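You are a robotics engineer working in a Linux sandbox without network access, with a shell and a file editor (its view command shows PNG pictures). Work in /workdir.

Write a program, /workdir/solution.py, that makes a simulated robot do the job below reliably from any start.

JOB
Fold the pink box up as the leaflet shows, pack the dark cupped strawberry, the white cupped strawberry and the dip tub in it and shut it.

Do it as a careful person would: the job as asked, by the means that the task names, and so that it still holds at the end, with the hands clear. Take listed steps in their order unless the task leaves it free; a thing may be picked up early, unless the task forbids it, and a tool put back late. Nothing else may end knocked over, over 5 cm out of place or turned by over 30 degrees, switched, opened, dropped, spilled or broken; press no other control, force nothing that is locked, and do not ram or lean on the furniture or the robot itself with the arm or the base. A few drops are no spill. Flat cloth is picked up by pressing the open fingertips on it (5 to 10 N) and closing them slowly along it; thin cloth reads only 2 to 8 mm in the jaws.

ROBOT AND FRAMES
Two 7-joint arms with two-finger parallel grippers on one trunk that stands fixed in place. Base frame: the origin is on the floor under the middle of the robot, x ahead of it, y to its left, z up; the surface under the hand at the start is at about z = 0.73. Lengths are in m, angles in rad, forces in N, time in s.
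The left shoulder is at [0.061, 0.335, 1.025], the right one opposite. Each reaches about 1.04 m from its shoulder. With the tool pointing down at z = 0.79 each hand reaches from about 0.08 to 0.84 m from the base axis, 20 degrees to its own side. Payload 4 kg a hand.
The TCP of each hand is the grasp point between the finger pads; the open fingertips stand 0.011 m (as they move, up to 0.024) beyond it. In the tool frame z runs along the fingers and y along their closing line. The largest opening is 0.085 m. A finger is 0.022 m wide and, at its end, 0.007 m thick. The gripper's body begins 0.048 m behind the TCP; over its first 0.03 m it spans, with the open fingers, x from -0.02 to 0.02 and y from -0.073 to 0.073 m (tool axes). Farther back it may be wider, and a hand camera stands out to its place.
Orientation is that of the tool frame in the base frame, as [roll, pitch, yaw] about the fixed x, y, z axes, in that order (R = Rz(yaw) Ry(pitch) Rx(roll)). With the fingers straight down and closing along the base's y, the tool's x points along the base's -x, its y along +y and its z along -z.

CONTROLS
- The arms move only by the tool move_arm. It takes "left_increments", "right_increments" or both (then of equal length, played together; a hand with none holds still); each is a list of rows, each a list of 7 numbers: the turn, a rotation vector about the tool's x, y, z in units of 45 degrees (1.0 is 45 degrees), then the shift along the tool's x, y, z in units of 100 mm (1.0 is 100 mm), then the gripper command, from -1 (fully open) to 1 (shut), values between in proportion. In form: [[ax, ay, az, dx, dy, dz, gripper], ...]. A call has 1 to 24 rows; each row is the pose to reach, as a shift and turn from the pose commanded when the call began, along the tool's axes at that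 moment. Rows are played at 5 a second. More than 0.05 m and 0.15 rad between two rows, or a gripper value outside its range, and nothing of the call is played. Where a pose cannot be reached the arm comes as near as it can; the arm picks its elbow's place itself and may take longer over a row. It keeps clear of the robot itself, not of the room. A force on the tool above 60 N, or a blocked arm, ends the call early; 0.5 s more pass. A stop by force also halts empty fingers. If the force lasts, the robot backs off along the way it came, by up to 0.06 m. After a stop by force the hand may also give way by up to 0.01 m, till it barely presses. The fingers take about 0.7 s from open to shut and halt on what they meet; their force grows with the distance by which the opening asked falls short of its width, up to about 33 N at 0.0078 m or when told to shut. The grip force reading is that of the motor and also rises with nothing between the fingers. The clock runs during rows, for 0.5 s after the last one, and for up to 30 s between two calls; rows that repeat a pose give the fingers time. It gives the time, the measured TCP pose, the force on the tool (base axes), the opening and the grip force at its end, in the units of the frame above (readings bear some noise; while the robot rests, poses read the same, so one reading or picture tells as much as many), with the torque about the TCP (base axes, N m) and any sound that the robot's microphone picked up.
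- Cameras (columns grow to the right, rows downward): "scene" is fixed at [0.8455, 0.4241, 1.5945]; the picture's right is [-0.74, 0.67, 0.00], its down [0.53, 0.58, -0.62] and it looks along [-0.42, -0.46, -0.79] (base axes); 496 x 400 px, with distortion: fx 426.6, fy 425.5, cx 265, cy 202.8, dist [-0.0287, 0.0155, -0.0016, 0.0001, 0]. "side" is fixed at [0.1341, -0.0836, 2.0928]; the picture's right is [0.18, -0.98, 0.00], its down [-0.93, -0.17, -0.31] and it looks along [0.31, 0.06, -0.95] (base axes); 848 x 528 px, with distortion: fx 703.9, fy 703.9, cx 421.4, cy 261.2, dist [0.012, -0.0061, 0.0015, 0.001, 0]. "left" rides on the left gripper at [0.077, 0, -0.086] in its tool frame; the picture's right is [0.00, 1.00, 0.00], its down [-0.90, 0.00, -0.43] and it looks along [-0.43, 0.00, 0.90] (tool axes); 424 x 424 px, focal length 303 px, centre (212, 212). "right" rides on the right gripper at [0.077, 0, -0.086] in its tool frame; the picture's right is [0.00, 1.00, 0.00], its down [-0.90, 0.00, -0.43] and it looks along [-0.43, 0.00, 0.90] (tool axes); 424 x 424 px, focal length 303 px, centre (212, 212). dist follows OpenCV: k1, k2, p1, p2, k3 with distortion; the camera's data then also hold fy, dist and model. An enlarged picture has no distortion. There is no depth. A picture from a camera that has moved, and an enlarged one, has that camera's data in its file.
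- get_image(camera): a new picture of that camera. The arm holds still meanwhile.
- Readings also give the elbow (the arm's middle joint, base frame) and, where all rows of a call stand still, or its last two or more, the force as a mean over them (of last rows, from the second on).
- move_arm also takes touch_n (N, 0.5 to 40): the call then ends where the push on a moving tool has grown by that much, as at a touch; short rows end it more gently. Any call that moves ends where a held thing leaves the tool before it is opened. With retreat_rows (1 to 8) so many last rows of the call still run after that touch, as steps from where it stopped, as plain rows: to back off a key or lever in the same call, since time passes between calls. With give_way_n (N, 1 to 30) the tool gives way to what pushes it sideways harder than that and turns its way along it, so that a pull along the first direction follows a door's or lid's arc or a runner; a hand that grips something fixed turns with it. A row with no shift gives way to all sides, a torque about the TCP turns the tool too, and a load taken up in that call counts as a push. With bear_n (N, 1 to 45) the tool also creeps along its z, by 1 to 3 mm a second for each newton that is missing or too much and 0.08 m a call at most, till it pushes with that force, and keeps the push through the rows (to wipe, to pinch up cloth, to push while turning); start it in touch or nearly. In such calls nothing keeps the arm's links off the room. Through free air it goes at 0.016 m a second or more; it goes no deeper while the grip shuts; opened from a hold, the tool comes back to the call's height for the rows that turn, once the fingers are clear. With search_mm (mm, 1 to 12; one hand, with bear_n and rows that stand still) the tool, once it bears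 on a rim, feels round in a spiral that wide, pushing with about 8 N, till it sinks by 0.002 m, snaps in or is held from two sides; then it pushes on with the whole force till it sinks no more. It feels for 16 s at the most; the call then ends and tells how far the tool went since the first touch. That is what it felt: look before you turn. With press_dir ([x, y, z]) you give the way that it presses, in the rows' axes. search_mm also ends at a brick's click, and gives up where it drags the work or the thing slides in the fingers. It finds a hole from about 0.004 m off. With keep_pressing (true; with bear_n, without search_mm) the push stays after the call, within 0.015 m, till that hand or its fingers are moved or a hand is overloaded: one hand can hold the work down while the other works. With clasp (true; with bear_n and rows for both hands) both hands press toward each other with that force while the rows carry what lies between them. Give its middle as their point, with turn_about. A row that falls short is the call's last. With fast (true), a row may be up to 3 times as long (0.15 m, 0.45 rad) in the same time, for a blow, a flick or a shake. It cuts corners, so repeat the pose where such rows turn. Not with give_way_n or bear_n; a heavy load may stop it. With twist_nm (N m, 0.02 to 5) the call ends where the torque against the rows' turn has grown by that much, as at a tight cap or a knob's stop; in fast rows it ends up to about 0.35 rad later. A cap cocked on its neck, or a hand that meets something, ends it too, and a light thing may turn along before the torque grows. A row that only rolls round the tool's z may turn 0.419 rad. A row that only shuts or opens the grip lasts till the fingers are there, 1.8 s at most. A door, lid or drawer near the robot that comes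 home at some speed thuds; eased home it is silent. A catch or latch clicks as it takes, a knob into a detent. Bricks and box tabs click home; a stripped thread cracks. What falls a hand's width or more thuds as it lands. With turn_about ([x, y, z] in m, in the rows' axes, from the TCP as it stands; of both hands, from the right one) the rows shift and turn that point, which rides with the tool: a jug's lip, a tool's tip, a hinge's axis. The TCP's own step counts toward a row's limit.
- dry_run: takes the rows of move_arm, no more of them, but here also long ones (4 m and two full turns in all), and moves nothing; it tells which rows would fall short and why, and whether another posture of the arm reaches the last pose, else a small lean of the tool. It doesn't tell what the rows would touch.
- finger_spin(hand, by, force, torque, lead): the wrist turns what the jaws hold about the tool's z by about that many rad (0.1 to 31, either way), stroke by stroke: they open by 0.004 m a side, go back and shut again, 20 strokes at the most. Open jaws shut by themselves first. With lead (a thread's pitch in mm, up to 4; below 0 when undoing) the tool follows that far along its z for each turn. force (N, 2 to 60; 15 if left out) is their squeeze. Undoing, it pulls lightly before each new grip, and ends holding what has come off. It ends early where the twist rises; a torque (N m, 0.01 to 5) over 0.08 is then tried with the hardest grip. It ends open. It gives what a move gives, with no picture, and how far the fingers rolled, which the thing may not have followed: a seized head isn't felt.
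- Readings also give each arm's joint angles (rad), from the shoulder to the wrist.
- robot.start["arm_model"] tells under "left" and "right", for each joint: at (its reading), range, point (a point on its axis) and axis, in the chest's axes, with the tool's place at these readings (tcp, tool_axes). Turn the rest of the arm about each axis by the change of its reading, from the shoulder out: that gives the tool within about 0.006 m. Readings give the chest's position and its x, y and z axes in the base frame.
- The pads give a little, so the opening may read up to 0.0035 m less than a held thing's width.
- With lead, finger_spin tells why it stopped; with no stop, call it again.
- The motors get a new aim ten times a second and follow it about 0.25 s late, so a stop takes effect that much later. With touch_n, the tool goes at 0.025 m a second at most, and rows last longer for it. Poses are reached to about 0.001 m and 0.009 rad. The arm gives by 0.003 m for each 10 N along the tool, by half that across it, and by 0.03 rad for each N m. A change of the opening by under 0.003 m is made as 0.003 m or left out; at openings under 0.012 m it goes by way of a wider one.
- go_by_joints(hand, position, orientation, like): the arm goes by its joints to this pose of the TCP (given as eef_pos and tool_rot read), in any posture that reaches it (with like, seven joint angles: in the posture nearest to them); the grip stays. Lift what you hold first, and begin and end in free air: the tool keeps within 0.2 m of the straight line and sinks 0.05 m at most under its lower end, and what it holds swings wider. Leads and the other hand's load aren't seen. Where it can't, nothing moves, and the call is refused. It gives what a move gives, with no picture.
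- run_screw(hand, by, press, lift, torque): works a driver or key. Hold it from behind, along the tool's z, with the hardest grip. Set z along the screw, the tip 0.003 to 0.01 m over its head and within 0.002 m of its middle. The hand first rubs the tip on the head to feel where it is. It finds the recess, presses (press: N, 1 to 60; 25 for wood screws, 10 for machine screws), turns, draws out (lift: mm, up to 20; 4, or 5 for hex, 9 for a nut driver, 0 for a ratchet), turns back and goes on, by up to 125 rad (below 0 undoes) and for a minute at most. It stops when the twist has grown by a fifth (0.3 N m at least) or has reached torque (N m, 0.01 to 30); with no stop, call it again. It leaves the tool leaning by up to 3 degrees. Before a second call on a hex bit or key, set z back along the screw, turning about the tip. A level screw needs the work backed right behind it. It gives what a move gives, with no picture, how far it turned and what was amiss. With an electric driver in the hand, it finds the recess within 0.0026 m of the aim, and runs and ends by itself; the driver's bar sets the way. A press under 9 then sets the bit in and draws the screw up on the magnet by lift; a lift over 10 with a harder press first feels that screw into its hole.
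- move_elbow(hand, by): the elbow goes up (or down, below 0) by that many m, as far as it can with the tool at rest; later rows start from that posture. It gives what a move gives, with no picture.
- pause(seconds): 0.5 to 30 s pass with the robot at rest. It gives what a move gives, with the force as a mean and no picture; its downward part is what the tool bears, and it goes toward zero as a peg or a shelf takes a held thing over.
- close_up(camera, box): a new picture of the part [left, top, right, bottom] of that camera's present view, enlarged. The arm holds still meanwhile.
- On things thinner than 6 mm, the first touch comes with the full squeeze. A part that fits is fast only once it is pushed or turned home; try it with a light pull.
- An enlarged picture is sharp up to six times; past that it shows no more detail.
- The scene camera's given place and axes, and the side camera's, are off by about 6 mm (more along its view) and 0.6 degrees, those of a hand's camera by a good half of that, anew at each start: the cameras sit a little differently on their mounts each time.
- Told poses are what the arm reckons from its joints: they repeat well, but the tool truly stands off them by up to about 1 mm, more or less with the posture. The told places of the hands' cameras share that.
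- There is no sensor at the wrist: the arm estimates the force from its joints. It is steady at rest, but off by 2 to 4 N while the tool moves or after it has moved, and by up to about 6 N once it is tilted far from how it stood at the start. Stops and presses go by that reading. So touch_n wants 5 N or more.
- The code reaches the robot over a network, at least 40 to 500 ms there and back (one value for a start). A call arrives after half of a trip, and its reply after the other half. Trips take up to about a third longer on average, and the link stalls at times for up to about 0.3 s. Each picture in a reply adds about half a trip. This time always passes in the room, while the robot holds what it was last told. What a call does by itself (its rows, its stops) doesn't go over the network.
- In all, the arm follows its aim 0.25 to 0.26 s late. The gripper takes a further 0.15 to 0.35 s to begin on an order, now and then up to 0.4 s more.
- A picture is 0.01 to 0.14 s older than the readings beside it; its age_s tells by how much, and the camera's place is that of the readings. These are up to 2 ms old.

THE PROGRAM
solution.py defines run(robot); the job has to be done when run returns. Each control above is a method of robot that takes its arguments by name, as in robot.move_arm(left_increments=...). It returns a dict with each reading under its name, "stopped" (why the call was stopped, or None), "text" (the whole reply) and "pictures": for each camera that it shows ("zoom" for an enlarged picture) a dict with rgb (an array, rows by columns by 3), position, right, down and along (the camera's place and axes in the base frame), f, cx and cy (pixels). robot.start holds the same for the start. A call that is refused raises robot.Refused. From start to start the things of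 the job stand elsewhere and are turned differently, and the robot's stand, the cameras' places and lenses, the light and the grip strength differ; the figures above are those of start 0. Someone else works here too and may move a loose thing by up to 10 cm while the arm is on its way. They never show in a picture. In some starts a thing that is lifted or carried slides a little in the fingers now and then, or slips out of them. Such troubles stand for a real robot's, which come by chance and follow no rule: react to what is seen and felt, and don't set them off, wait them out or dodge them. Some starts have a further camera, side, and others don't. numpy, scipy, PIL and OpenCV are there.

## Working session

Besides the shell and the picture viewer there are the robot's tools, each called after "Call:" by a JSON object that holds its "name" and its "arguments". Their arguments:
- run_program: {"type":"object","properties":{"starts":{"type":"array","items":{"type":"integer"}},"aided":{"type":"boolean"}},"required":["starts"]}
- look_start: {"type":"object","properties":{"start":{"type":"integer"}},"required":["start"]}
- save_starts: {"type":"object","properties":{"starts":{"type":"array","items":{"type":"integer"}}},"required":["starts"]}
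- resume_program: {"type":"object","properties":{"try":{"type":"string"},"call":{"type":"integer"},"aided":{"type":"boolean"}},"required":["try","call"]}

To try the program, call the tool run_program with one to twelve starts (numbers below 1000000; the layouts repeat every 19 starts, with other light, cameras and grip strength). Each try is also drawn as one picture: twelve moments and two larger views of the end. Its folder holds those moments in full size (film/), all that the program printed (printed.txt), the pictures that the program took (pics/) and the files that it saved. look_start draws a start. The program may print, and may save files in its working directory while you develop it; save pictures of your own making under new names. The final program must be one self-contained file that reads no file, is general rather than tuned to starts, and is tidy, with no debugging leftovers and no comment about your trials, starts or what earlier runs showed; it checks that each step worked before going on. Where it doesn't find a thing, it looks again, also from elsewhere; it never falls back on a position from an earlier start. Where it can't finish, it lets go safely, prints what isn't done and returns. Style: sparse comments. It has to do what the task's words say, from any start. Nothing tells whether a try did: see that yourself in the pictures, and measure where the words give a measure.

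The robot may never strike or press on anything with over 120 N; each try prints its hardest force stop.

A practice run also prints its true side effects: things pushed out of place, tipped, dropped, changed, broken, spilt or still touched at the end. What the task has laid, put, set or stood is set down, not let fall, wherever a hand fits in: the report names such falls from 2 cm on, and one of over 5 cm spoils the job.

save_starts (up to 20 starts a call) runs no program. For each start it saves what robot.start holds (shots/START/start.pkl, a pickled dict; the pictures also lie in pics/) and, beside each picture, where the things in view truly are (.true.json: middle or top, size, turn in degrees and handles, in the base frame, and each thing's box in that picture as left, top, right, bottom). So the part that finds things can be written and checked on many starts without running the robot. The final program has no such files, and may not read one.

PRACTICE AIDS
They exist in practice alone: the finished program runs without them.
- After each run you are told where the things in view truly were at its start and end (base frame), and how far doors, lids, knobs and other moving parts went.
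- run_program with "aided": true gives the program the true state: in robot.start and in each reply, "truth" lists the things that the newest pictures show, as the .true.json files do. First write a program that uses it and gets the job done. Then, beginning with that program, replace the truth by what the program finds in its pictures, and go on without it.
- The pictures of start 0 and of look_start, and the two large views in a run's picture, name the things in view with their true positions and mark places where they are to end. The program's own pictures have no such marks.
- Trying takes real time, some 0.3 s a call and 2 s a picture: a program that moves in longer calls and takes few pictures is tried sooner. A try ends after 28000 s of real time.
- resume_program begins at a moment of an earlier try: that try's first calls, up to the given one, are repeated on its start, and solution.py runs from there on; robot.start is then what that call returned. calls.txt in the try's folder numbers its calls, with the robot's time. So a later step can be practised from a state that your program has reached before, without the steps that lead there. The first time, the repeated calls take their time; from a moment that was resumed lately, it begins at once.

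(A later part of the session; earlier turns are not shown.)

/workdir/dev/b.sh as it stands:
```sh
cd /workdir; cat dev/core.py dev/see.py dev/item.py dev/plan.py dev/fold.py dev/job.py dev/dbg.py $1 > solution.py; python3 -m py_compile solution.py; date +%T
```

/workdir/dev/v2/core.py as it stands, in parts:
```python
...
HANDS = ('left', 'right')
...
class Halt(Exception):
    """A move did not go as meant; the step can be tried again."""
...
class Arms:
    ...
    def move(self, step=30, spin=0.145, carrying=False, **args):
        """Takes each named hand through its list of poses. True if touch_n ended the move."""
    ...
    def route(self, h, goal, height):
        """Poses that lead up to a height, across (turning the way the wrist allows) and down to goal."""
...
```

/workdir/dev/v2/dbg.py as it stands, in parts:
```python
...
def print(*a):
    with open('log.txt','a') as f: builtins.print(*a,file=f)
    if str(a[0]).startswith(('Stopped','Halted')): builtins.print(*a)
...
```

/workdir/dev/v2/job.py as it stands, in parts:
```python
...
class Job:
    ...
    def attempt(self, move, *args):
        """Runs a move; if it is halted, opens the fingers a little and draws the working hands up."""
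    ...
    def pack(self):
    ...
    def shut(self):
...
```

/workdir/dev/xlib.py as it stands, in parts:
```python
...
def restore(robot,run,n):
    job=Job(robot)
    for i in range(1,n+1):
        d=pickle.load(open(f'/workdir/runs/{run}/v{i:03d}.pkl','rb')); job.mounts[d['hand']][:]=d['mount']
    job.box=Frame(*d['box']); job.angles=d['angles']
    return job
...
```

```bash
cd /workdir && cat dev/fold.py
```

```text
def hold(arms, box, h, at, head, lean):
    """Presses the shut fingertips on the card with up to 38 N and no sideways push."""
    tip = vec(*at, 3 + 9 * sind(np.hypot(*lean)))

    def pose(shift):
        return box.pose(tip + shift, head, lean)

    arms.go(**{h: pose((0, 0, 58))})
    arms.lower(h, pose((0, 0, 4)))
    arms.pressing[h] = pose((0, 0, 0))
    back = box.local(SHOULDER[h])[:2] - at
    shift = vec(*back / np.linalg.norm(back) * 3, -15)
    for _ in range(2):
        arms.move(step=6, **{h: [pose(shift)] * 3})
        force = box.R.T @ arms.force(h)
        if force[2] < 8:
            raise Halt('nothing under the holding hand')
        shift[:2] += np.clip(force[:2] * 0.5, -4, 4)
        shift *= min(38 / force[2], 34 / np.linalg.norm(shift))
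    arms.move(step=6, **{h: [pose(shift)] * 2})


def let_go(arms):
    for h in list(arms.pressing):
        p, R, w = arms.pressing.pop(h)
        arms.move(step=8, **{h: [(p, R, w), (p, R, w), (p + (0, 0, 0.012), R, w)]})


def slide(arms, box, goal):
    """Both hands press lightly on the card and take it along to goal."""
    def at(t, z):
        frame = Frame(*(box.o + (goal.o - box.o) * t)[:2], box.yaw + (goal.yaw - box.yaw) * t)
        return {'left': in_reach('left', frame.pose((15, 190, z), 90, (0, 12))),
                'right': in_reach('right', frame.pose((0, -15, z), 270, (0, -12)))}

    def move(poses, step):
        arms.move(step=step, **{h: [p[h] for p in poses] for h in HANDS})
        print('   slide', *[x for h in HANDS for x in (box.R.T @ arms.force(h), arms.tip(h, box))])

    arms.go(**at(0, 58))
    move([at(0, 12), at(0, 4), at(0, -1), at(0, -1)], 12)
    move([at(t, -1) for t in np.linspace(0, 1, 16)], 8)
    move([at(1, 4), at(1, 12), at(1, 58)], 15)


def raise_side(arms, box, h, su, push, wary):
    """Lifts a flat side by friction on its edge (with push), takes it anew from below and bends it far over."""
    length, low, depth = 49.3, -1.3, 11

    def pad(r, z, w=45.0):
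        return box.pose((su * (91.5 + r), 35, z), 90, (su * 4.5, 0), w, (su * w / 2, 0))

    arms.go(**{h: pad(length + 5, 58, 75)})
    if push:
        arms.lower(h, pad(length + 5, 8, 75))
        # Where the table ends just beyond the card, the finger has to come in above its edge.
        for z in (low, 1)[wary:]:
            way = [pad(length + 4, z + 0.6, 75), pad(length + 1, z, 75), pad(length - 1, z, 75)]
            arms.move(step=4, **{h: way + [pad(length - 4, low, 75)] * 2})
            edge = su * arms.tip(h, box)[0] - 91.5 + 37.5
            print('   edge', round(edge, 1), box.R.T @ arms.force(h), arms.tip(h, box))
            if edge < length + 1.2:
                break
        way = [pad(edge - push / 2, low, 75), pad(edge - push, low, 75)]
        for a in range(0, 56, 6):
            r = edge - push * np.interp(a, (20, 50), (1, 0.5))
            way.append(pad(r * cosd(a), low + r * sind(a), 75))
        arms.move(**{h: way})
        print('   lifted', box.R.T @ arms.force(h), arms.tip(h, box))
        arms.move(step=12, **{h: [pad(length * cosd(30) + 2, length * sind(50), 70), pad(length + 3, length * sind(35), 55)]})
    way = [pad(length + 3, 2, 55), pad(length, 2, 55)]
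    for a in range(26, 91, 8):
        overlap, w = np.interp(a, (26, 66), (20, depth)), np.interp(a, (55, 90), (55, 45))
        way.append(pad(length * cosd(a) + 1.5 * sind(a), max(2, length * sind(a) + 1.5 - overlap), w))
    r = length - depth
    over = [pad(r * cosd(a) + 1.5 * sind(a), r * sind(a) + 1.5 - 1.5 * cosd(a)) for a in np.linspace(90, 171, 9)[1:]]
    arms.move(step=12, **{h: way + over})
    # The ears meet the base and resist, so the arm gives; this makes up for it.
    for _ in range(2):
        print('   miss', box.R.T @ arms.force(h), arms.tip(h, box))
        miss = np.clip(pad(-39, 15)[0] - arms.pose(h)[0], -0.006, 0.006)
        arms.move(step=4, **{h: [(arms.aim[h][0] + miss, *over[-1][1:])] * 2})
    arms.wait(4)
    print('   bent', box.R.T @ arms.force(h), arms.tip(h, box))
    arms.move(**{h: over[-2::-2] + [pad(10, r + 2), pad(14, length + 12)]})


def turn_ear(arms, box, h, su, sv, head, start):
    """Sweeps the shut fingers round an ear's upright hinge."""
    def at(a, z=10):
        along, normal = vec(-su * sind(a), sv * cosd(a)), vec(su * cosd(a), sv * sind(a))
        half = 7 * abs(normal[0]) + 11 * abs(normal[1])
        tip = vec(su * 92.5, sv * 73.2) + along * 40 + normal * (half + 1.5)
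        return in_reach(h, box.pose((*tip, z), head, normal * np.interp(a, (70, 110), (0, 12))))

    arms.go(**{h: at(start, 60)})
    arms.lower(h, at(start))
    arms.move(step=16, **{h: [at(a) for a in np.linspace(start + 20, 158, 18)]})
    arms.wait(3)
    arms.move(step=16, **{h: [at(a) for a in np.linspace(158, 75, 5)[1:]] + [at(75, 62)]})


def nudge_side(arms, box, h, su, deep):
    def at(u, z):
        return in_reach(h, box.pose((su * u, -50, z), 270))

    arms.go(70, **{h: at(116, 60)})
    arms.move(step=10, **{h: [at(116, 34), at(101, 34)] + [at(96 - deep, 34)] * 3 + [at(110, 36), at(112, 62)]})


def raise_front(arms, box, h, push):
    """Lifts the front panel by friction on its far edge, in three strokes as its creases give."""
    out, length, low = vec(0, -1), 103.5, -1.3

    def pad(r, z, tilt, w=82.0):
        return box.pose((0, -76.5 - r, z + 7 * sind(tilt) - 0.6), 360, out * tilt, w, out * w / 2)

    def arc(top, overlap, tilt):
        way = [pad(edge + 4, low + 0.6, tilt), pad(edge + 1, low, tilt), pad(edge - push, low, tilt)]
        for a in np.r_[0:15:2, 15:top + 1:4]:
            r = edge - push * np.interp(a, (40, 85), (1, 0))
            way.append(pad(r * cosd(a), low + max(0, r * sind(a) - overlap), tilt, np.interp(a, (50, 85), (82, 45))))
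        return way

    arms.go(**{h: pad(length + 4, 50, 3.5)})
    arms.lower(h, pad(length + 4, 6, 3.5))
    arms.move(step=5, **{h: [pad(length + 3, low + 0.6, 3.5), pad(length + 1, low, 3.5)] + [pad(length - 5, low, 3.5)] * 2})
    edge = -76.5 - arms.tip(h, box)[1] + 41
    print('   edge', round(edge, 1), box.R.T @ arms.force(h), arms.tip(h, box))
    arms.move(step=8, **{h: arc(35, 0, 3.5)[2:] + [pad(edge + 4, 45, 6), pad(edge + 4, 12, 6)]})
    arms.move(step=8, **{h: arc(47, 1, 6)})
    arms.move(step=16, **{h: [pad(edge * cosd(35) + 6, 66, 8), pad(edge + 4, 35, 8), pad(edge + 4, 10, 8)]})
    arms.move(step=10, **{h: arc(91, 10, 8)})
    arms.wait(2)
    arms.move(step=16, **{h: [pad(r, z, 8, 45) for r, z in ((30, 92), (60, 88), (90, 88))]})


def roll_front(arms, box, h):
    """Pushes the front panel up and over the ears, and pinches its two walls together."""
    def inner(v, z, w=0.0):
        return box.pose((0, v, z), 360, w=w, off=(0, w / 2))

    def outer(w, z=3.5):
        return box.pose((0, -78, z), 360, w=w, off=(0, -w / 2))

    arms.go(**{h: inner(-179, 90)})
    way = [inner(-179, 52)] + [inner(-85 - 103.5 * cosd(a), max(52, 103.5 * sind(a) - 19)) for a in range(35, 91, 5)]
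    way += [inner(-85 + 45 * sind(a), 56 + 29 * cosd(a)) for a in range(10, 91, 10)]
    arms.move(step=16, **{h: way})
    arms.move(step=3, **{h: [inner(-40, 56, 48)]})
    arms.move(step=4, **{h: [inner(-41, 42, 48), inner(-43, 32, 44), inner(-45, 24, 40), inner(-47, 13, 38), inner(-48, 3.5, 36)]})
    print('   down', box.R.T @ arms.force(h), arms.tip(h, box))
    arms.move(step=1.5, **{h: [outer(28), outer(18), outer(8)]})
    for w in (0, 8, 20):
        arms.move(**{h: [(*outer(9)[:2], w)]})
        print('   pinch', box.R.T @ arms.force(h), arms.tip(h, box), round(arms.opening(h), 1))
    arms.move(step=10, **{h: [(*outer(9, 70)[:2], 20)]})


def press_rim(arms, box, h):
    """Presses the tabs into their slots. True if they click, or if the rim stands as low as they let it."""
    arms.go(70, **{h: box.pose((0, -72, 62), 360)})
    arms.move(step=4, **{h: [box.pose((0, -72, 38), 360)]})
    home = 'click' in arms.last['text'] or 48 < arms.tip(h, box)[2] < 52
    print('   rim', box.R.T @ arms.force(h), arms.tip(h, box))
    arms.move(step=8, **{h: [box.pose((0, -72, 70), 360)]})
    return home


def on_lid(wall, lid, s, d=0.0):
    """(v, z) of the point s along the lid from its crease and d below its middle plane."""
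    slope = wall + lid
    return vec(76.5 + 49.3 * cosd(wall) + s * cosd(slope) - d * sind(slope),
               1.5 + 49.3 * sind(wall) + s * sind(slope) + d * cosd(slope))


def on_flap(box, u, wall, lid, flap, r, w=0.0):
    """Tool pose in the plane of the flap, with the fingertips r from its crease."""
    return box.pose((u, *on_lid(wall, lid, 143.2 + r * cosd(flap), r * sind(flap))), 360, (0, 90 - wall - lid - flap), w)


def pinch(arms, h, pose):
    arms.move(step=12, **{h: [pose] * 2})
    arms.move(**{h: [(*pose[:2], 0)] * 3})
    print('   pinched', round(arms.opening(h), 1), arms.force(h))
    if not 1 < arms.opening(h) < 6:
        raise Halt('the card is not between the fingers')


def scoop_lid(arms, box, h, push):
    """Lifts the flat lid by friction on its edge till a gap stays under it, and slips a finger into that."""
    length, low = 232.5, -1.3

    def pad(r, a=0.0, z=low, lean=4.5, w=75.0):
        return box.pose((25, 76.5 + r * cosd(a), z + r * sind(a)), 360, (0, lean), w, (0, w / 2))

    arms.go(**{h: pad(length + 5, 0, 50)})
    arms.lower(h, pad(length + 5, 0, 6))
    arms.move(step=5, **{h: [pad(length + 4, 0, low + 0.6), pad(length + 1)] + [pad(length - 4)] * 2})
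    edge = arms.tip(h, box)[1] - 76.5 + 37.5
    print('   edge', round(edge, 1), box.R.T @ arms.force(h), arms.tip(h, box))
    arms.move(step=10, **{h: [pad(edge - push - max(0, a - 16) / 6, a) for a in np.r_[0:4, 4:33:2]]})
    arms.move(step=14, **{h: [pad(edge - push + 14 - a / 2, a) for a in range(28, 7, -4)] + [pad(edge + 10, 0, 16, 45, 60)]})
    arms.move(step=6, **{h: [pad(edge + 6, 0, 6, 45, 60)] * 2 + [pad(edge - 10, 0, 6, 45, 60)]})
    arms.move(step=10, **{h: [pad(edge - 10 - 12 * t * t, 22 * t, 6 - 7 * t, 45 + 17 * t, 60 - 20 * t) for t in np.linspace(0, 1, 14)]})


def raise_lid(arms, box, h, wall, lid, push):
    """Takes the lid by its flap and stands the back wall up; merely pushed, the lid's own crease would give instead."""
    def at(angles, r=18, w=0.0):
        return on_flap(box, 25, *angles, 0, r, w)

    start, up, rest = (wall, lid), (86, 20), (38, 12)
    if wall + lid < 22:
        scoop_lid(arms, box, h, push)
        start = (11, 19)
    else:
        arms.go(270, **{h: at(start, 65, 40)})
    pinch(arms, h, at(start, 18, 30))
    arms.move(step=16, carrying=True, **{h: [at(a) for a in np.linspace(start, up, 20)]})
    arms.wait(4)
    arms.move(step=16, carrying=True, **{h: [at(a) for a in np.linspace(up, rest, 12)]})
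    arms.move(**{h: [at(rest, 18, 30)]})
    arms.move(step=15, **{h: [at(rest, 65, 30)]})


def fold_wing(arms, box, h, su, wall, lid, wing):
    """Pinches a wing from the top of the raised lid and turns it about its crease."""
    def at(a, s=106, w=0.0):
        return box.pose((su * 87, *on_lid(wall, lid, s)), 360 - su * a, (0, 90 - wall - lid), w, vec(-su * cosd(a), sind(a)) * 27)

    arms.go(240, **{h: at(wing, 200, 44)})
    pinch(arms, h, at(wing, 106, 44))
    arms.move(carrying=True, **{h: [at(a) for a in np.r_[np.linspace(wing, 100, 16), np.linspace(100, 49, 8)]]})
    arms.move(**{h: [at(49, 106, 20)]})
    arms.move(step=15, **{h: [at(49, 200, 20)]})


def fold_flap(arms, box, h, wall, lid, flap):
    """Pinches the flap and folds it over; the lid swings back meanwhile, which keeps the hand above the box."""
    def at(angles, r=16, w=0.0):
        return on_flap(box, 50, *angles, r, w)

    start, low, bent, rest = (wall, lid, flap), (4, 10, 115), (4, 10, 142), (18, 16, 85)
    arms.go(240, **{h: at(start, 65, 44)})
    pinch(arms, h, at(start, 16, 44))
    arms.move(step=16, carrying=True, **{h: [at(a) for a in np.r_[np.linspace(start, low, 18), np.linspace(low, bent, 6)]]})
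    arms.wait(4)
    arms.move(step=16, carrying=True, **{h: [at(a) for a in np.linspace(bent, rest, 10)]})
    arms.move(**{h: [at(rest, 16, 20)]})
    arms.move(step=15, **{h: [at(rest, 60, 20)]})


def push_lid(arms, box, h):
    """Pushes the lid up from behind till the back wall stands."""
    def behind(wall, lid, lean):
        m = min(lean, 90 - wall - lid)
        return box.pose((0, *(on_lid(wall, lid, 143.2, -1.5) - 22 * vec(sind(m), cosd(m)))), 90, (0, lean), off=(0, -11))

    arms.go(230, **{h: box.pose((0, 300, 55), 90, (0, 30), off=(0, -11))})
    arms.move(step=14, **{h: [behind(a, 16, np.interp(a, (10, 50, 90), (35, 20, 10))) for a in range(10, 91, 4)]})
    arms.move(step=12, **{h: [behind(90, a, 10) for a in range(20, 37, 4)]})
    arms.wait(4)
    way = [behind(90 - a, 36 - a / 2, 10) for a in range(8, 49, 8)]
    arms.move(step=20, **{h: way + [box.pose((0, 250, 200), 90, (0, 10))] * 2})


def carry(arms, source, goal, width, z):
    """Takes a thing at height z and sets it down at goal, or back where it stood if goal is taken."""
    def at(frame, height, w=width - 6):
        return (*in_reach('right', frame.pose((0, 0, height), 0, w=width))[:2], w)

    arms.move(right=[at(source, 60, width + 16)] * 2)
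    arms.lower('right', at(source, z, width + 16))
    arms.move(right=[at(source, z)])
    if abs(arms.opening('right') - width) > 4:
        raise Halt('the grip does not fit')
    try:
        for frame in (goal, source):
            arms.go(z + 66, carrying=True, right=at(frame, z + 60))
            if not arms.move(touch_n=12, carrying=True, right=[at(frame, z + 15)]) or arms.tip('right', frame)[2] < z + 25:
                break
    finally:
        p, R, w = arms.aim['right']
        if arms.opening('right') > width - 4:
            arms.move(touch_n=6, carrying=True, right=[(vec(*p[:2], at(source, z - 2)[0][2]), R, w)])
    print('   set', arms.tip('right', frame), arms.opening('right'), arms.force('right'))
    p, R, _ = arms.aim['right']
    arms.move(right=[(p, R, width + 12)])
    arms.move(step=15, right=[(p + (0, 0, 0.07), R, width + 12)])


def tuck_wings(arms, box, wall, lid):
    """Each hand folds a wing in with its front finger and pushes the lid on with its rear one."""
    def at(wall, lid, u, w, ahead=0.0, deepest=24.0):
        poses = {}
        for h, su in (('left', 1), ('right', -1)):
            lean = (su * 14, su * 4)
            across = vec(-su * sind(20), cosd(20), 0)
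            rear = turn(-lean[1], lean[0]) @ across * w
            d = min(deepest, rear[1] * sind(wall + lid) - rear[2] * cosd(wall + lid) - 1.5)
            v, z = on_lid(wall, lid, 102, d)
            corner = -across[:2] * w / 2 - vec(su * cosd(20), sind(20)) * 11
            poses[h] = box.pose((su * u, v - ahead, z), 360 + su * 20, lean, w, corner)
            if u > 95:
                poses[h] = in_reach(h, poses[h])
        return poses

    def move(poses, step):
        arms.move(step=step, **{h: [p[h] for p in poses] for h in HANDS})
        print('   tuck', *[x for h in HANDS for x in (box.R.T @ arms.force(h), arms.tip(h, box))])
        return sum(arms.force(h)[2] for h in HANDS)

    arms.go(250, **at(wall, lid, 128, 80, 0, 18))
    move([at(wall, lid, 81, 80, 0, 18)] * 2, 5)
    free = move([at(a, np.interp(a, (45, 60, 80), (19, 21, 30)), np.interp(a, (60, 80), (81, 79.5)), np.interp(a, (45, 60, 75), (70, 46, 31)))
                 for a in range(50, 81, 5) if a > wall or a == 80], 12)
    # A wing that meets the top of a side wall pushes the hands up.
    lid = 42
    if move([at(83, 34, 79.5, 31, 1), at(86, 38, 79.5, 31, 3), at(88, 42, 79.5, 31, 4), at(90, 46, 80, 31, 6), at(90, 49, 81, 31, 7)], 6) < free + 14:
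        move([at(90, 52, 84, 31, 8), at(90, 56, 87, 31, 9)] + [at(90, 60, 91, 31, 9)] * 2, 6)
        lid = 54
    move([at(90, lid, 100, 44, 9, 12), at(90, lid, 130, 44, 9, 12)], 6)


def shut_lid(arms, box):
    """The left hand lowers the lid while the right keeps the flap behind the front wall."""
    def top(lid, deep=0.0):
        return box.pose((0, *on_lid(90, lid, 105, deep - 1.5 - 22 * max(0, sind(lid - 70)))), 90, (0, 20), off=(0, -11))

    def front(v):
        return box.pose((0, v, 58), 270, (0, -30), off=(0, 11))

    arms.go(190, left=top(50), right=front(-105))
    arms.move(step=5, left=[top(a) for a in (55, 60, 64, 68, 68)])
    arms.move(step=5, right=[front(-75), front(-61), front(-61)])
    arms.move(step=5, left=[top(a) for a in (72, 75, 78, 78)])
    arms.move(step=8, right=[front(-100)])
    arms.move(step=5, left=[top(a) for a in (82, 86, 90, 90)])
    arms.move(step=3, left=[top(90, 3)] * 3)
    print('   shut', box.R.T @ arms.force('left'), arms.tip('left', box))
    arms.move(step=4, left=[top(90, -6), top(90, -12)])
    arms.move(step=15, left=[top(90, -100)])
```

```bash
cd /workdir && cat dev/job.py dev/dbg.py dev/xlib.py dev/lg.sh dev/ed.py
```

```text
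ROOM = Frame(0, 0, 0)
OTHER = {'left': 'right', 'right': 'left'}
# Places to look from: u, v, heading of the camera, height.
BEHIND, BEFORE, OVER_BOX = (0, 130, 450, 210), (0, -110, 270, 210), (0, -30, 270, 210)
OVER_LID, BEHIND_LID = (0, 200, 450, 210), (0, 300, 450, 290)
SURVEY = ((500, -330, 270, 310), (570, -270, 340, 290), (400, -330, 250, 290), (620, -290, 290, 270), (440, -120, 310, 300))
# Name, finder, width, height of the fingertips on it, place in the box.
THINGS = (('the dark strawberry', find_berries, 41.6, 10, (50, 14)),
          ('the white strawberry', find_berries, 41.6, 10, (-50, 14)),
          ('the dip tub', find_tubs, 48, 14, (0, -12)))
LID_HOLD = ('right', (-30, -27), (0, -25))
RAISED = {'back': 41, 'lid': 14}
OPEN, TUCKED, SHUT = ({'back': back, 'lid': lid, 'left wing': wings, 'right wing': wings}
                      for back, lid, wings in ((45, 20, 58), (90, 60, 89), (90, 90, 89)))


class Job:
    def __init__(self, robot):
        self.robot, self.arms = robot, Arms(robot)
        self.box = self.room = self.placed = self.held_at = None
        self.angles = {}
        self.mounts = {h: np.zeros(6) for h in HANDS}

    def tries(self, what, count=4):
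        yield from range(count)
        raise Stuck(what)

    def attempt(self, move, *args):
        """Runs a move; if it is halted, opens the fingers a little and draws the working hands up."""
        arms = self.arms
        try:
            return move(*args) or False
        except Halt as why:
            print('Halted:', why)
            free = [h for h in HANDS if h not in arms.pressing]
            for h in free:
                p, R, _ = arms.aim[h]
                w = min(85, arms.opening(h) + 12 * (arms.last[h + '_gripper_force'] > 3))
                with suppress(Halt):
                    arms.move(**{h: [(p, R, w)]})
                    arms.move(step=10, **{h: [in_reach(h, (p + (0, 0, 0.03), R, w))]})
            return None

    def view(self, h, frame, spot):
        u, v, head, z = spot
        self.arms.go(min(z + 40, 230), **{h: frame.pose((u, v, z), head, w=85)})
        return View(self.robot.get_image(camera=h)['pictures'][h], self.mounts[h])

    def park(self, h):
        self.arms.go(260, **{h: ROOM.pose((420, 420, 290), 420, w=85) if h == 'left' else ROOM.pose((420, -300, 280), 300, w=85)})

    def find_blank(self):
        """Finds the flat blank, and with it how each hand's camera sits on its mount."""
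        views = seen = [View(picture) for picture in self.robot.start['pictures'].values()]
        spots = {'left': ((0, -80, 270, 160), (0, 230, 270, 200), (0, 230, 450, 140)),
                 'right': ((0, 90, 430, 160), (0, -100, 430, 200), (0, -110, 270, 140))}
        self.box = search(views, Frame(0.48, 0.03, 0), {}, 220, range(-48, 49, 8))
        self.park('right')
        for h in HANDS:
            for _ in self.tries('the blank is not found'):
                self.mounts[h][:] = 0
                views = [self.view(h, self.box, spot) for spot in spots[h]]
                rough = search(views, self.box, {}, 112, range(-24, 25, 8))
                self.box, _, share = fit(views, rough, {}, mounts=[self.mounts[h]], spans=(16, 8, 4, 3))
                self.report('cal', share)
                if share > 0.5:
                    seen = seen + views
                    break
                views = [views[-1], View(self.robot.get_image(camera='scene')['pictures']['scene'])]
                self.box = search(views, Frame(0.48, 0.03, 0), {}, 220, range(-48, 49, 8))
            if h == 'left':
                self.arms.go(200, left=self.box.pose((0, 330, 210), 450, w=85))
        self.room = room_map(seen, self.box)

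    def make_room(self):
        for _ in range(5):
            goal = best_place(self.room, self.box)
            if not goal:
                break
            let_go(self.arms)
            if self.attempt(slide, self.arms, self.box, goal) is not None:
                self.box = goal
            self.look('left', BEHIND)
        self.placed = self.box

    def look(self, h, spot, *guesses):
        """Finds the box anew, and measures the creases of whichever guess at their new angles fits best."""
        for n in self.tries('the box is not found again'):
            view, fits = self.view(h, self.box, spot + vec(0, 0, 0, 25 * n)), []
            for guess in guesses or [{}]:
                expected = {**self.angles, **guess}
                rough = search([view], self.box, expected, 112, range(-24, 25, 8))
                fits += [measure(view, place, expected, guess) for place in (self.box, fit([view], rough, expected, spans=(16, 8, 4))[0])]
            box, angles, share = max(fits, key=lambda found: found[2])
            moved = apart(box, self.box)
            if share > 0.3:
                self.box, self.angles = box, angles
            self.report('look', share, *guesses)
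            if share > 0.45 and moved < 25 or share > 0.3 and moved < 4:
                return view

    def steady(self, h, at, lean, spot, expect={}):
        """Has h hold the card down at a place, which the other hand checks from spot."""
        for _ in self.tries('the box cannot be held down'):
            if h not in self.arms.pressing or np.linalg.norm(self.box.local(self.held_at)[:2] - at) > 8:
                let_go(self.arms)
                self.look(OTHER[h], spot, expect)
                if apart(self.box, self.placed) > 30 and self.angles.get('back', 0) < 6:
                    self.make_room()
                    self.look(OTHER[h], spot)
                if self.attempt(hold, self.arms, self.box, h, at, 90 if h == 'left' else 270, lean) is None:
                    let_go(self.arms)
                    continue
                self.held_at = self.box.world((*at, 0))
                self.report('hold', self.box.R.T @ self.arms.force(h))
            self.look(OTHER[h], spot, expect)
            if np.linalg.norm(self.box.local(self.held_at)[:2] - at) <= 8:
                return

    def raise_sides(self):
        for su, side in SIDES.items():
            name, held = side + ' side', ('right', (su * 15, -40), (0, -25), BEHIND)
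            self.steady(*held)
            for n in self.tries(f'the {name} does not stay up'):
                flat = self.angles.get(name, 0) < 18
                self.attempt(raise_side, self.arms, self.box, 'left', su, flat * (12.5 + n), n % 2)
                self.steady(*held, {name: 90, side + ' back ear': -35, side + ' front ear': -35})
                if self.angles[name] > 88:
                    break

    def turn_ears(self):
        for h, sv, end, held in (('left', 1, 'back', ((0, -40), (0, -25), BEHIND)), ('right', -1, 'front', ((0, 32), (0, 25), BEFORE))):
            self.steady(OTHER[h], *held)
            for su in (sv, -sv):
                side, ear = SIDES[su] + ' side', f'{SIDES[su]} {end} ear'
                for _ in self.tries(f'the {ear} does not stay in'):
                    self.attempt(turn_ear, self.arms, self.box, h, su, sv, 180 - sv * 90, -75)
                    self.steady(OTHER[h], *held, {side: 84, ear: 90})
                    if self.angles[ear] > 60:
                        break
        for su in (1, -1):
            side = SIDES[su] + ' side'
            for n in self.tries(f'the {side} does not stand upright'):
                self.attempt(nudge_side, self.arms, self.box, 'right', su, 2 * n)
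                self.steady('left', *held, {side: 91})
                if self.angles[side] > 87 - n:
                    break

    def lock_front(self):
        held = ('left', (0, 32), (0, 25), BEFORE)
        for n in self.tries('the front wall does not stay up'):
            self.attempt(raise_front, self.arms, self.box, 'right', 7.5 + n)
            self.steady(*held, {'front': 45})
            if self.angles['front'] > 35:
                break
        for _ in self.tries('the front wall does not lock', 3):
            self.attempt(roll_front, self.arms, self.box, 'right')
            home = self.attempt(press_rim, self.arms, self.box, 'right') or self.attempt(press_rim, self.arms, self.box, 'right')
            self.angles.update(rim=90 * home, inner=89 * home)
            self.steady(*held, {'front': 89})
            if home and self.angles['front'] > 80:
                break

    def lid_angles(self, *names):
        return [max(0, self.angles.get(name, 0)) for name in ('back', 'lid', *names)]

    def open_lid(self):
        self.steady(*LID_HOLD, OVER_LID)
        for n in self.tries('the lid does not stay up'):
            self.attempt(raise_lid, self.arms, self.box, 'left', *self.lid_angles(), 4 + n / 2)
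            self.steady(*LID_HOLD, BEHIND_LID, RAISED)
            if self.angles['back'] > 26 and self.angles['back'] + self.angles['lid'] > 38:
                break

    def fold_lid(self):
        for su in (1, -1):
            wing = SIDES[su] + ' wing'
            for _ in self.tries(f'the {wing} does not stay folded'):
                self.attempt(fold_wing, self.arms, self.box, 'left', su, *self.lid_angles(wing))
                self.steady(*LID_HOLD, BEHIND_LID, {**RAISED, wing: 49})
                if self.angles[wing] > 38:
                    break
        for _ in self.tries('the flap does not stay folded'):
            if self.angles.get('flap', 0) < 68:
                self.attempt(fold_flap, self.arms, self.box, 'left', *self.lid_angles('flap'))
            self.attempt(push_lid, self.arms, self.box, 'left')
            self.steady(*LID_HOLD, BEHIND_LID, {**RAISED, 'flap': 85})
            if self.angles['flap'] >= 68 and self.angles['back'] > 33:
                break
        let_go(self.arms)
        self.park('left')

    def inside(self, thing, margin=0):
        return (abs(self.box.local(thing.o)[:2]) < vec(95, 80) - margin).all()

    def contents(self):
        view = self.look('right', OVER_BOX)
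        found = {find_berries: find_berries(view, self.box, 76, 0.55), find_tubs: find_tubs(view, self.box, 76)}
        return {finder: [t for t in things if self.inside(t, 20)] for finder, things in found.items()}

    def survey(self, finder, spot):
        """The things outside the box that show at the same place from two viewpoints, as prints on the leaflet do not."""
        middle = Frame(spot[0] / 1000, spot[1] / 1000 + 0.06, 0)
        seen = [t for t in finder(self.view('right', ROOM, spot), middle, 230) if not self.inside(t)]
        self.report('survey', [(t.o[:2] * 1000).round().tolist() for t in seen])
        if not seen:
            return []
        toward = bearing(np.mean([t.o for t in seen], 0) - middle.o)
        again = finder(self.view('right', ROOM, spot + vec(cosd(toward), sind(toward), 0, 0) * 80), seen[0], 170)
        self.report('again', [(t.o[:2] * 1000).round().tolist() for t in again])
        return [t for t in again if any(apart(t, other) < 6 for other in seen)]

    def hover(self, finder, count):
        """Brings the open hand over the first of count things, looking again till it lies where it was seen."""
        for n, spot in enumerate(SURVEY):
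            found = self.survey(finder, spot)
            for _ in range(3 * (len(found) >= count or n > 2)):
                if not found:
                    break
                thing = found[0]
                middle = bearing(thing.o - SHOULDER['right']) - 55
                yaw = middle + (0, 40, -40)[n % 3] if finder is find_tubs else (thing.yaw - middle + 90) % 180 - 90 + middle
                thing = Frame(thing.x, thing.y, yaw)
                found = sorted(finder(self.view('right', thing, (-25, 0, 0, 90)), thing, 45), key=lambda t: apart(t, thing))
                self.report('item', found, thing)
                if found and apart(found[0], thing) < 10:
                    twist = 0 if finder is find_tubs else (found[0].yaw - thing.yaw + 90) % 180 - 90
                    return Frame(found[0].x, found[0].y, thing.yaw + twist)

    def free_place(self, wanted, taken):
        """The place in the box nearest to the wanted one where thing and fingers have room."""
        places = np.mgrid[-56:57:2, -24:27:2].reshape(2, -1).T
        room = np.min([np.ones(len(places))] + [np.hypot(*((places - self.box.local(t.o)[:2]) / (53, 65)).T) for t in taken], 0)
        return Frame(*self.box.world((*places[np.argmax(room - np.hypot(*(places - wanted).T) / 1000)], 0))[:2], self.box.yaw)

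    def pack(self):
        contents = self.contents()
        for i, (name, finder, width, z, wanted) in enumerate(THINGS):
            packed, left = (sum(t[1] is finder for t in part) for part in (THINGS[:i], THINGS[i:]))
            for _ in self.tries(name + ' is not in the box'):
                thing = self.hover(finder, left)
                if thing:
                    self.attempt(carry, self.arms, thing, self.free_place(wanted, sum(contents.values(), [])), width, z)
                contents = self.contents()
                self.report('packed', [self.box.local(t.o)[:2] for t in sum(contents.values(), [])])
                if len(contents[finder]) > packed:
                    break

    def shut(self):
        arms, spot = self.arms, (0, -90, 270, 210)
        for _ in self.tries('the wings are not tucked in', 3):
            arms.go(250, right=self.box.pose((-130, -60, 250), 340))
            self.attempt(tuck_wings, arms, self.box, self.angles['back'], self.angles['lid'])
            arms.go(250, left=self.box.pose((130, 200, 250), 380))
            self.look('right', spot, TUCKED, OPEN)
            if self.angles['back'] + self.angles['lid'] > 135:
                break
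            arms.go(250, right=self.box.pose((-130, -160, 250), 340))
            self.look('left', BEHIND_LID, OPEN)
        for _ in self.tries('the lid is not shut', 3):
            self.attempt(shut_lid, arms, self.box)
            self.look('left', (0, 170, 450, 170), SHUT, TUCKED)
            if self.angles['lid'] > 86 and min(self.angles['left wing'], self.angles['right wing']) > 45:
                break

    def report(self, *args):
        pass


def run(robot):
    job = Job(robot)
    steps = [('find the blank', job.find_blank), ('make room', job.make_room), ('raise the sides', job.raise_sides), ('turn the ears in', job.turn_ears),
             ('lock the front wall', job.lock_front), ('raise the lid', job.open_lid), ('fold wings and flap', job.fold_lid),
             ('pack the box', job.pack), ('shut the box', job.shut)]
    try:
        while steps:
            steps[0][1]()
            steps.pop(0)
    except (Stuck, Halt, robot.Refused) as why:
        print(f'Stopped: {why}. Not done: {", ".join(name for name, _ in steps)}.')
    job.attempt(let_go, job.arms)
    for h in HANDS:
        job.attempt(job.park, h)


import pickle, builtins
from PIL import Image
np.set_printoptions(precision=1, suppress=True, linewidth=170)
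def print(*a):
    with open('log.txt','a') as f: builtins.print(*a,file=f)
    if str(a[0]).startswith(('Stopped','Halted')): builtins.print(*a)
KNOWN=('stops so far','time','left','right','chest')
def _note(self):
    for l in self.last['text'].split('\n'):
        if (not l.startswith(KNOWN) or 'hand' in l[:12]) and 'hardest press' not in l: print('   >>',self.last['time'],l[:110])
Arms.note=_note
PIV={'pink box back wall':(0,76.5),'pink box front wall':(0,-76.5),'pink box left side':(-91.5,0),'pink box right side':(91.5,0)}
def true_box(truth,prev=None):
    A=[];Bq=[]
    th={t['name']:t for t in truth}
    for n,q in PIV.items():
        if n in th: A.append(q); Bq.append(th[n]['pivot'][:2])
    if 'pink box' in th: A.append((0,0)); Bq.append(th['pink box']['centre'][:2])
    for n,q in (('pink box lid',125.8),('pink box lid flap',269)):
        if n in th and abs(th[n]['pivot'][2]-0.7315)<0.002: A.append((0,q)); Bq.append(th[n]['pivot'][:2])
    if len(A)<2: return prev
    A=np.array(A)/1000;Bq=np.array(Bq); a=A-A.mean(0); b=Bq-Bq.mean(0)
    yaw=np.arctan2((a[:,0]*b[:,1]-a[:,1]*b[:,0]).sum(),(a*b).sum())
    c=Bq.mean(0)-turn(z=np.degrees(yaw))[:2,:2]@A.mean(0)
    return Frame(c[0],c[1],np.degrees(yaw))
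def snap(): pass
NAMES={'front wall':'front','wall top':'rim','inner wall':'inner','back wall':'back','lid flap':'flap','left lid wing':'left wing','right lid wing':'right wing'}
def short(n): return ''.join(w[0] for w in n.split()) if ' ' in n else n
LAST={}; NV=[0]
_view=Job.view
def view_(self,h,frame,spot):
    get=self.robot.get_image
    class R:
        def get_image(_,camera):
            r=get(camera=camera); LAST['truth']=r.get('truth'); NV[0]+=1
            pickle.dump(dict(pic=dict(r['pictures'][camera]),hand=h,truth=r.get('truth'),mount=self.mounts[h].copy(),angles=dict(self.angles),box=self.box and (self.box.x,self.box.y,self.box.yaw),time=r.get('time')),open(f'v{NV[0]:03d}.pkl','wb'))
            return r
    robot=self.robot; self.robot=R()
    try: return _view(self,h,frame,spot)
    finally: self.robot=robot
Job.view=view_
def report_(self,what,*a):
    T=LAST.get('truth') or []; head=f"{self.arms.last['time']:.0f} v{NV[0]} {what}"
    if what in('look','cal'):
        tb=true_box(T); ta={NAMES.get(t['name'][9:],t['name'][9:]):t['now'] for t in T if 'now' in t}
        e=np.r_[tb.local(self.box.o)[:2],self.box.yaw-tb.yaw] if tb else ''
        ex=a[1] if len(a)>1 else {}
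        mv=np.r_[LAST['b'].local(self.box.o)[:2],self.box.yaw-LAST['b'].yaw] if 'b' in LAST else np.zeros(3); LAST['b']=self.box
        print(head,f'{a[0]:.2f}',f'MOVED {mv}' if abs(mv).max()>5 else '','err',e,' '.join(f"{short(n)}={self.angles.get(n,0):.0f}/{ta.get(n,np.nan):.0f}" for n in PANELS if n in ex or abs(ta.get(n,self.angles.get(n,0))-self.angles.get(n,0))>4))
    elif what=='item':
        things=[t for t in T if 'straw' in t['name'] or 'dip' in t['name']]
        for f in a[0][:1]:
            if things:
                t=min(things,key=lambda t:np.linalg.norm(f.o[:2]-t['centre'][:2])); print(head,t['name'],'err',f.local(t['centre'])[:2],round((f.yaw-t['yaw'])%180-90),'step',round(apart(f,a[1]),1))
            else: print(head,f.o*1000,round(f.yaw),'step',round(apart(f,a[1]),1))
        if not a[0]: print(head,'none')
    else: print(head,*a)
Job.report=report_
_go=Arms.go
def go_(self,*a,**k):
    _go(self,*a,**k)
    for h in HANDS:
        if h in k and np.linalg.norm(self.pose(h)[0]-self.aim[h][0])>0.0018: print('   trim',h,(self.pose(h)[0]-self.aim[h][0])*1000)
Arms.go=go_
def shot(robot,box,name,at=(0,40,90),size=0.17,which=('scene',)):
    out=[]
    for cam in which:
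        if cam not in CAMS: continue
        v=CAMS[cam]; c=v.project(box.world(at)); r=size*v.picture['f']/np.linalg.norm(box.world(at)-v.eye)
        H,W=v.card.shape
        res=robot.close_up(camera=cam,box=[int(max(0,c[0]-r)),int(max(0,c[1]-r)),int(min(W,c[0]+r)),int(min(H,c[1]+r))])
        Image.fromarray(np.asarray(res['pictures']['zoom']['rgb'],np.uint8)).save(f'{name}_{cam}.png')
        T=res.get('truth') or []
        tb=true_box(T)
        print('   ',name,cam,np.r_[box.local(tb.o)[:2],tb.yaw-box.yaw] if tb else '',' '.join(f"{short(t['name'][9:])}={t['now']:.0f}" for t in T if 'now' in t and any(k in t['name'] for k in ('lid','back wall','side'))))
CAMS={}
def cams(robot):
    for cam in ('scene','side'):
        with suppress(Exception): CAMS[cam]=View(robot.get_image(camera=cam)['pictures'][cam])
def restore(robot,run,n):
    job=Job(robot)
    for i in range(1,n+1):
        d=pickle.load(open(f'/workdir/runs/{run}/v{i:03d}.pkl','rb')); job.mounts[d['hand']][:]=d['mount']
    job.box=Frame(*d['box']); job.angles=d['angles']
    return job
def truth(robot,box,name,**k):
    cams(robot) if not CAMS else 0; shot(robot,box,name,**k)
# condensed logs: sh dev/lg.sh RUN [width]
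for d in /workdir/runs/$1*; do echo == $(basename $d); sed -E 's/  +/ /g; s/\[ /[/g; s/ rim=90\/[78].//; s/ inner=89\/[91]...?//' $d/log.txt | grep -vE "look 0.[6-9]. ?err [^=]*$| cal 0.[6-9]|hold \[| bent | pinch | down | slide | edge | lifted |as much as was asked| trim " | sed -E 's/ err \[[^]]*\]//' | cut -c1-${2:-110}; done
def sub(f,a,b):
    f='/workdir/dev/'+f; s=open(f).read(); assert s.count(a)==1,(f,a,s.count(a)); open(f,'w').write(s.replace(a,b))
```

```bash
cd /workdir && ls runs | tail -25 && ls runs/075_start9512 | grep -v pkl && cat runs/075_start9512/printed.txt | head -20 && grep -h "MOVED" runs/07[45]*/log.txt | cut -c1-80 | head -40; grep -h " item " runs/07[45]*/log.txt runs/064*/log.txt | sed -E 's/.*step //' | sort -n | tail -5
```

```text
069_start3013
070_start3013
071_start3013
072_start3013
073_start3013
074_start1900
074_start2851
074_start3802
074_start4753
074_start5704
074_start6655
074_start7606
074_start8557
075_start9508
075_start9509
075_start9510
075_start9511
075_start9512
075_start9513
075_start9514
075_start9515
075_start9516
075_start9517
075_start9518
075_start9521
calls.txt
film
film.png
log.txt
pics
printed.txt
solution.py
46 v7 look 0.78 MOVED [13.2 -9.7 -1.2] err  
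653 v47 look 0.90 MOVED [ 1.2 -7.5 -0.2] err  back=92/nan lid=57/nan lw=50/nan r
594 v44 look 0.93 MOVED [-1.1 -7.1  0.3] err  back=92/nan lid=58/nan lw=85/nan r
54 v7 look 0.78 MOVED [ 28.  -40.3  -6.3] err  
68 v8 look 0.83 MOVED [10.8 -1.3 -2.8] err  
82 v9 look 0.79 MOVED [ -9.6 -52.2  -4.7] err  
51 v7 look 0.77 MOVED [-1.2  0.6 -6.4] err  
101 v12 look 0.77 MOVED [-2.8 27.5 -5.9] err  
663 v50 look 0.91 MOVED [-0.5 -8.2  0.3] err  back=91/nan lid=58/nan lw=50/nan r
47 v7 look 0.83 MOVED [-21.6   5.5   2.2] err  
620 v47 look 0.89 MOVED [ 0.  -5.1 -0.5] err  back=92/nan lid=59/nan lw=50/nan r
47 v7 look 0.78 MOVED [ 8.9 19.1  0.6] err  
620 v45 look 0.76 MOVED [-0.1 -5.6  0.1] err  back=92/nan lid=58/nan lw=47/nan r
52 v7 look 0.80 MOVED [ 31.9 -23.9  -0.3] err  
627 v45 look 0.92 MOVED [-0.4 -9.1 -1.4] err  back=91/nan lid=58/nan lw=50/nan r
47 v7 look 0.79 MOVED [ 30.2   2.9 -10.2] err  
672 v51 look 0.86 MOVED [-0.5 -5.   0.8] err  back=91/nan lid=58/nan lw=50/nan r
741 v47 look 0.92 MOVED [ 0.1 -5.1  0. ] err  back=91/nan lid=59/nan lw=87/nan r
51 v7 look 0.81 MOVED [13.8 -7.6 -6.3] err  
654 v49 look 0.89 MOVED [ 0.4 -5.8  0.6] err  back=91/nan lid=58/nan lw=48/nan r
58 v7 look 0.83 MOVED [ 9.4 -4.2 -4.8] err  
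739 v50 look 0.91 MOVED [  0.  -11.   -0.1] err  back=92/nan lid=56/nan lw=85/na
608 v44 look 0.93 MOVED [-0.5 -7.2 -0. ] err  back=91/nan lid=58/nan lw=50/nan r
52 v7 look 0.79 MOVED [ 9.7 71.5 -6.6] err  
678 v45 look 0.92 MOVED [ 0.6 -5.2  0.1] err  back=92/nan lid=58/nan lw=50/nan r
47 v7 look 0.78 MOVED [-18.1  12.8   4.5] err  
610 v45 look 0.88 MOVED [ -1.8 -11.3  -0.4] err  back=87/nan lid=62/nan lw=87/na
54 v7 look 0.79 MOVED [17.1 10.4  0.8] err  
693 v45 look 0.90 MOVED [-1.3 -7.3 -0. ] err  back=91/nan lid=60/nan lw=50/nan r
686 v47 look 0.85 MOVED [ 0.2 -7.  -0.6] err  back=92/nan lid=58/nan lw=88/nan r
636 v44 look 0.79 MOVED [  0.4 -10.9   0.9] err  back=92/nan lid=56/nan lw=45/na
60 v7 look 0.76 MOVED [ 55.7 -16.5 -10.7] err  
73 v8 look 0.80 MOVED [11.3 -5.1 -3.4] err  
613 v46 look 0.90 MOVED [-1.5 -9.5 -0.9] err  back=92/nan lid=57/nan lw=47/nan r
46 v7 look 0.78 MOVED [ 36.2 -37.5  -7.4] err  
58 v8 look 0.78 MOVED [ 5.6 -9.4 -3.1] err  
2.0
2.0
2.3
6.7
8.1
```

```bash
cd /workdir && cat runs/075_start9512/log.txt | sed -E 's/  +/ /g' | cut -c1-150 | tail -75; tail -130 runs/075_start9512/calls.txt | cut -c1-60 | paste - - - | head -50
```

```text
 miss [-5.6 -1.3 18.2] [-30.6 33.9 15.4]
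 bent [-3.8 -1.8 15.1] [-29.4 34. 16.1]
98 v10 look 0.82 err ls=93/nan lfe=-42/nan lbe=-43/nan
103 v11 look 0.84 err 
113 v11 hold [-0.6 0.1 37.3]
115 v12 look 0.82 err 
 edge 48.2 [ 4.6 -0.4 0.3] [102.2 35.6 3.5]
 lifted [0.4 0.2 0.9] [79.3 35.9 36.3]
 miss [ 6.3 0.7 13.2] [39.4 35.1 22.7]
 miss [ 7.6 1.1 16.7] [35.9 34.8 20.1]
 bent [ 7.4 0. 16.3] [29.9 34.8 15.2]
146 v13 look 0.86 err rs=94/nan rfe=-41/nan rbe=-43/nan
151 v14 look 0.88 err 
161 v14 hold [ 0.5 0.5 36.2]
163 v15 look 0.85 err 
183 v16 look 0.84 err rs=85/nan rbe=91/nan
203 v17 look 0.82 err ls=87/nan lbe=91/nan
209 v18 look 0.94 err 
220 v18 hold [-0. -0.3 36.3]
222 v19 look 0.87 err 
 trim right [-1.7 -0.2 0.6]
242 v20 look 0.84 err ls=84/nan lfe=90/nan
262 v21 look 0.82 err rs=85/nan rfe=90/nan
271 v22 look 0.82 err rs=92/nan
280 v23 look 0.83 err ls=91/nan
 edge 102.2 [-1.3 -6.8 1.8] [ -0.5 -137.7 2.9]
321 v24 look 0.82 err front=47/nan
 down [0.6 1.9 3. ] [ -0.3 -63.1 4.8]
 pinch [0.6 0.3 2.6] [ -0.6 -73.2 4.3] 9.2
 pinch [0.6 1. 1.2] [ -0.7 -73.5 3.3] 9.2
 pinch [ 0.2 -0.8 1. ] [ -0.1 -73.4 3.7] 19.6
 >> 350.5 heard: click, click
 rim [-6.4 -3.3 20.8] [ -0.1 -70.9 51.6]
356 v25 look 0.82 err front=89/nan
362 v26 look 0.94 err 
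374 v26 hold [-0.2 -0.6 36.2]
375 v27 look 0.82 err 
 edge 231.2 [0.3 3.3 1. ] [ 25.2 270.2 3.2]
 pinched 2.8 [-1.1 2.4 -2.3]
431 v28 look 0.68 err back=39/nan lid=9/nan
 pinched 2.8 [1.7 1.3 0.5]
456 v29 look 0.72 err back=39/nan lid=6/nan rw=48/nan
 pinched 2.8 [-0.3 0.5 -1. ]
481 v30 look 0.74 err back=39/nan lid=6/nan lw=48/nan
 pinched 2.8 [ 0.1 0. -1. ]
537 v31 look 0.81 err back=45/nan lid=16/nan flap=77/nan
545 v32 look 0.79 err 
550 v33 survey [[674.0, -204.0], [690.0, -272.0]]
554 v34 again [[674.0, -204.0], [690.0, -272.0]]
559 v35 item [ 673. -204.3 730. ] 17 step 1.0
 set [-0.2 0.5 9.4] 41.2 [ 0.1 -2.5 3.7]
580 v36 look 0.77 err 
580 v36 packed [array([50., 13.])]
585 v37 survey [[690.0, -272.0]]
589 v38 again [[689.0, -272.0]]
594 v39 item [ 688. -272.4 730. ] 14 step 1.0
 set [-0.6 0.6 9.6] 41.6 [ 0.3 -1.4 2.8]
616 v40 look 0.75 err 
616 v40 packed [array([50., 13.]), array([-49.1, 14. ])]
620 v41 survey [[706.0, -340.0]]
623 v42 again [[706.0, -340.0]]
626 v43 item [ 705.2 -340.6 730. ] -55 step 1.0
 >> 640.3 stopped in row 1 (right hand): the force on the tool changed by as much as was asked; the commanded pose now l
 set [-0.2 0.5 14.1] 48.099999999999994 [ 0.2 -1.6 0.8]
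648 v44 look 0.79 err 
648 v44 packed [array([50., 13.]), array([-49.1, 14. ]), array([ 0., -12.])]
 tuck [ 5.2 -0.9 -1.3] [ 79. 187.5 132. ] [-4.9 -1.3 0.3] [-81.4 187.8 137.7]
 tuck [ 3.5 -1.3 0.7] [ 85.6 46.5 136.4] [-3.8 -1.8 0.5] [-86.5 46.7 137.4]
 tuck [ 1.2 -0.8 3.6] [ 85.7 -0.9 103.8] [-0.8 1. 1.3] [-86.5 -1.8 103.2]
 >> 668.7 stopped in row 6 (left hand): the held thing left the tool; the commanded pose is now the measured one
 tuck [-0.8 -0.6 1. ] [94. -9.2 88.2] [ 0.9 -1.5 1.3] [-96.4 -11.4 87.3]
 tuck [-1.1 -1. 1.4] [133. 2.7 98.4] [ 1. -1.5 -0.4] [-132.8 2.3 102. ]
678 v45 look 0.92 MOVED [ 0.6 -5.2 0.1] err back=92/nan lid=58/nan lw=50/nan rw=50/nan
 shut [-0.6 -0.4 1. ] [ 0. -18.1 52.4]
702 v46 look 0.94 err back=89/nan lid=91/nan lw=90/nan rw=90/nan
154 373.8 s move_arm	155 375.4 s move_arm	156 375.7 s get_image
157 379.9 s move_arm	158 382.4 s move_arm	159 384.3 s move_arm
160 388.9 s move_arm	161 393.3 s move_arm	162 396.0 s move_arm
163 399.6 s move_arm	164 401.0 s move_arm	165 403.8 s move_arm
166 409.4 s move_arm	167 413.2 s move_arm	168 418.0 s pause
169 423.4 s move_arm	170 425.3 s move_arm	171 426.9 s move_arm
172 430.7 s move_arm	173 431.0 s get_image	174 435.3 s move_arm
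175 438.0 s move_arm	176 440.3 s move_arm	177 445.9 s move_arm
178 448.3 s move_arm	179 450.5 s move_arm	180 455.6 s move_arm
181 455.9 s get_image	182 462.2 s move_arm	183 463.6 s move_arm
184 466.4 s move_arm	185 468.5 s move_arm	186 474.1 s move_arm
187 476.0 s move_arm	188 478.2 s move_arm	189 481.2 s move_arm
190 481.5 s get_image	191 487.9 s move_arm	192 489.1 s move_arm
193 491.1 s move_arm	194 493.3 s move_arm	195 498.9 s move_arm
196 503.7 s pause	197 506.6 s move_arm	198 508.0 s move_arm
199 509.6 s move_arm	200 515.2 s move_arm	201 517.4 s move_arm
202 523.0 s move_arm	203 524.0 s move_arm	204 525.8 s move_arm
205 530.6 s pause	206 535.1 s move_arm	207 536.9 s move_arm
208 537.2 s get_image	209 540.1 s move_arm	210 542.4 s move_arm
211 545.4 s move_arm	212 545.7 s get_image	213 549.8 s move_arm
214 550.1 s get_image	215 553.8 s move_arm	216 554.1 s get_image
217 559.0 s move_arm	218 559.3 s get_image	219 561.0 s move_arm
220 563.9 s move_arm	221 565.8 s move_arm	222 568.7 s move_arm
223 571.4 s move_arm	224 572.8 s move_arm	225 574.3 s move_arm
226 576.1 s move_arm	227 580.3 s move_arm	228 580.6 s get_image
229 584.6 s move_arm	230 584.9 s get_image	231 588.8 s move_arm
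232 589.1 s get_image	233 594.3 s move_arm	234 594.6 s get_image
235 596.4 s move_arm	236 599.2 s move_arm	237 600.8 s move_arm
238 604.2 s move_arm	239 606.8 s move_arm	240 608.3 s move_arm
241 609.8 s move_arm	242 611.6 s move_arm	243 615.8 s move_arm
244 616.1 s get_image	245 620.2 s move_arm	246 620.5 s get_image
247 622.9 s move_arm	248 623.2 s get_image	249 626.1 s move_arm
250 626.4 s get_image	251 628.0 s move_arm	252 630.7 s move_arm
253 632.3 s move_arm	254 635.9 s move_arm	255 638.5 s move_arm
256 640.3 s move_arm	257 641.7 s move_arm	258 643.6 s move_arm
259 647.8 s move_arm	260 648.1 s get_image	261 652.0 s move_arm
262 656.1 s move_arm	263 659.1 s move_arm	264 663.2 s move_arm
265 666.4 s move_arm	266 668.7 s move_arm	267 671.3 s move_arm
268 674.1 s move_arm	269 677.7 s move_arm	270 678.0 s get_image
271 682.6 s move_arm	272 685.3 s move_arm	273 688.1 s move_arm
274 689.9 s move_arm	275 691.7 s move_arm	276 694.0 s move_arm
277 695.5 s move_arm	278 697.3 s move_arm	279 699.3 s move_arm
280 701.5 s move_arm	281 701.9 s get_image	282 705.7 s move_arm
283 709.1 s move_arm		
```

```bash
cd /workdir && cat > dev/x.py <<'EOF'

DROPS = {0: 0.45, 2: 0.45, 4: 0.45}
_carry = carry
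COUNT = [0]
def carry(arms, source, goal, width, z):
    n = COUNT[0]; COUNT[0] += 1
    if n not in DROPS:
        return _carry(arms, source, goal, width, z)
    go = arms.go
    def bad(height, carrying=False, **goals):
        del arms.go
        way = arms.route('right', goals['right'], height)
        k = max(1, int(len(way) * DROPS[n]))
        p, R, w = way[k - 1]
        arms.move(step=48, right=way[:k])
        arms.move(right=[(p, R, width + 6)])
        arms.move(right=[(p, R, w)])
        print('   dropped at', p)
        raise Halt('injected drop')
    arms.go = bad
    return _carry(arms, source, goal, width, z)

def run(robot):
    job = restore(robot, '075_start9512', 32)
    try:
        job.pack()
        job.shut()
    except (Stuck, Halt) as why:
        print('Stopped:', why)
    for h in HANDS:
        job.attempt(job.park, h)
EOF
sh dev/b.sh "dev/xlib.py dev/x.py"
```

```text
07:00:56
```

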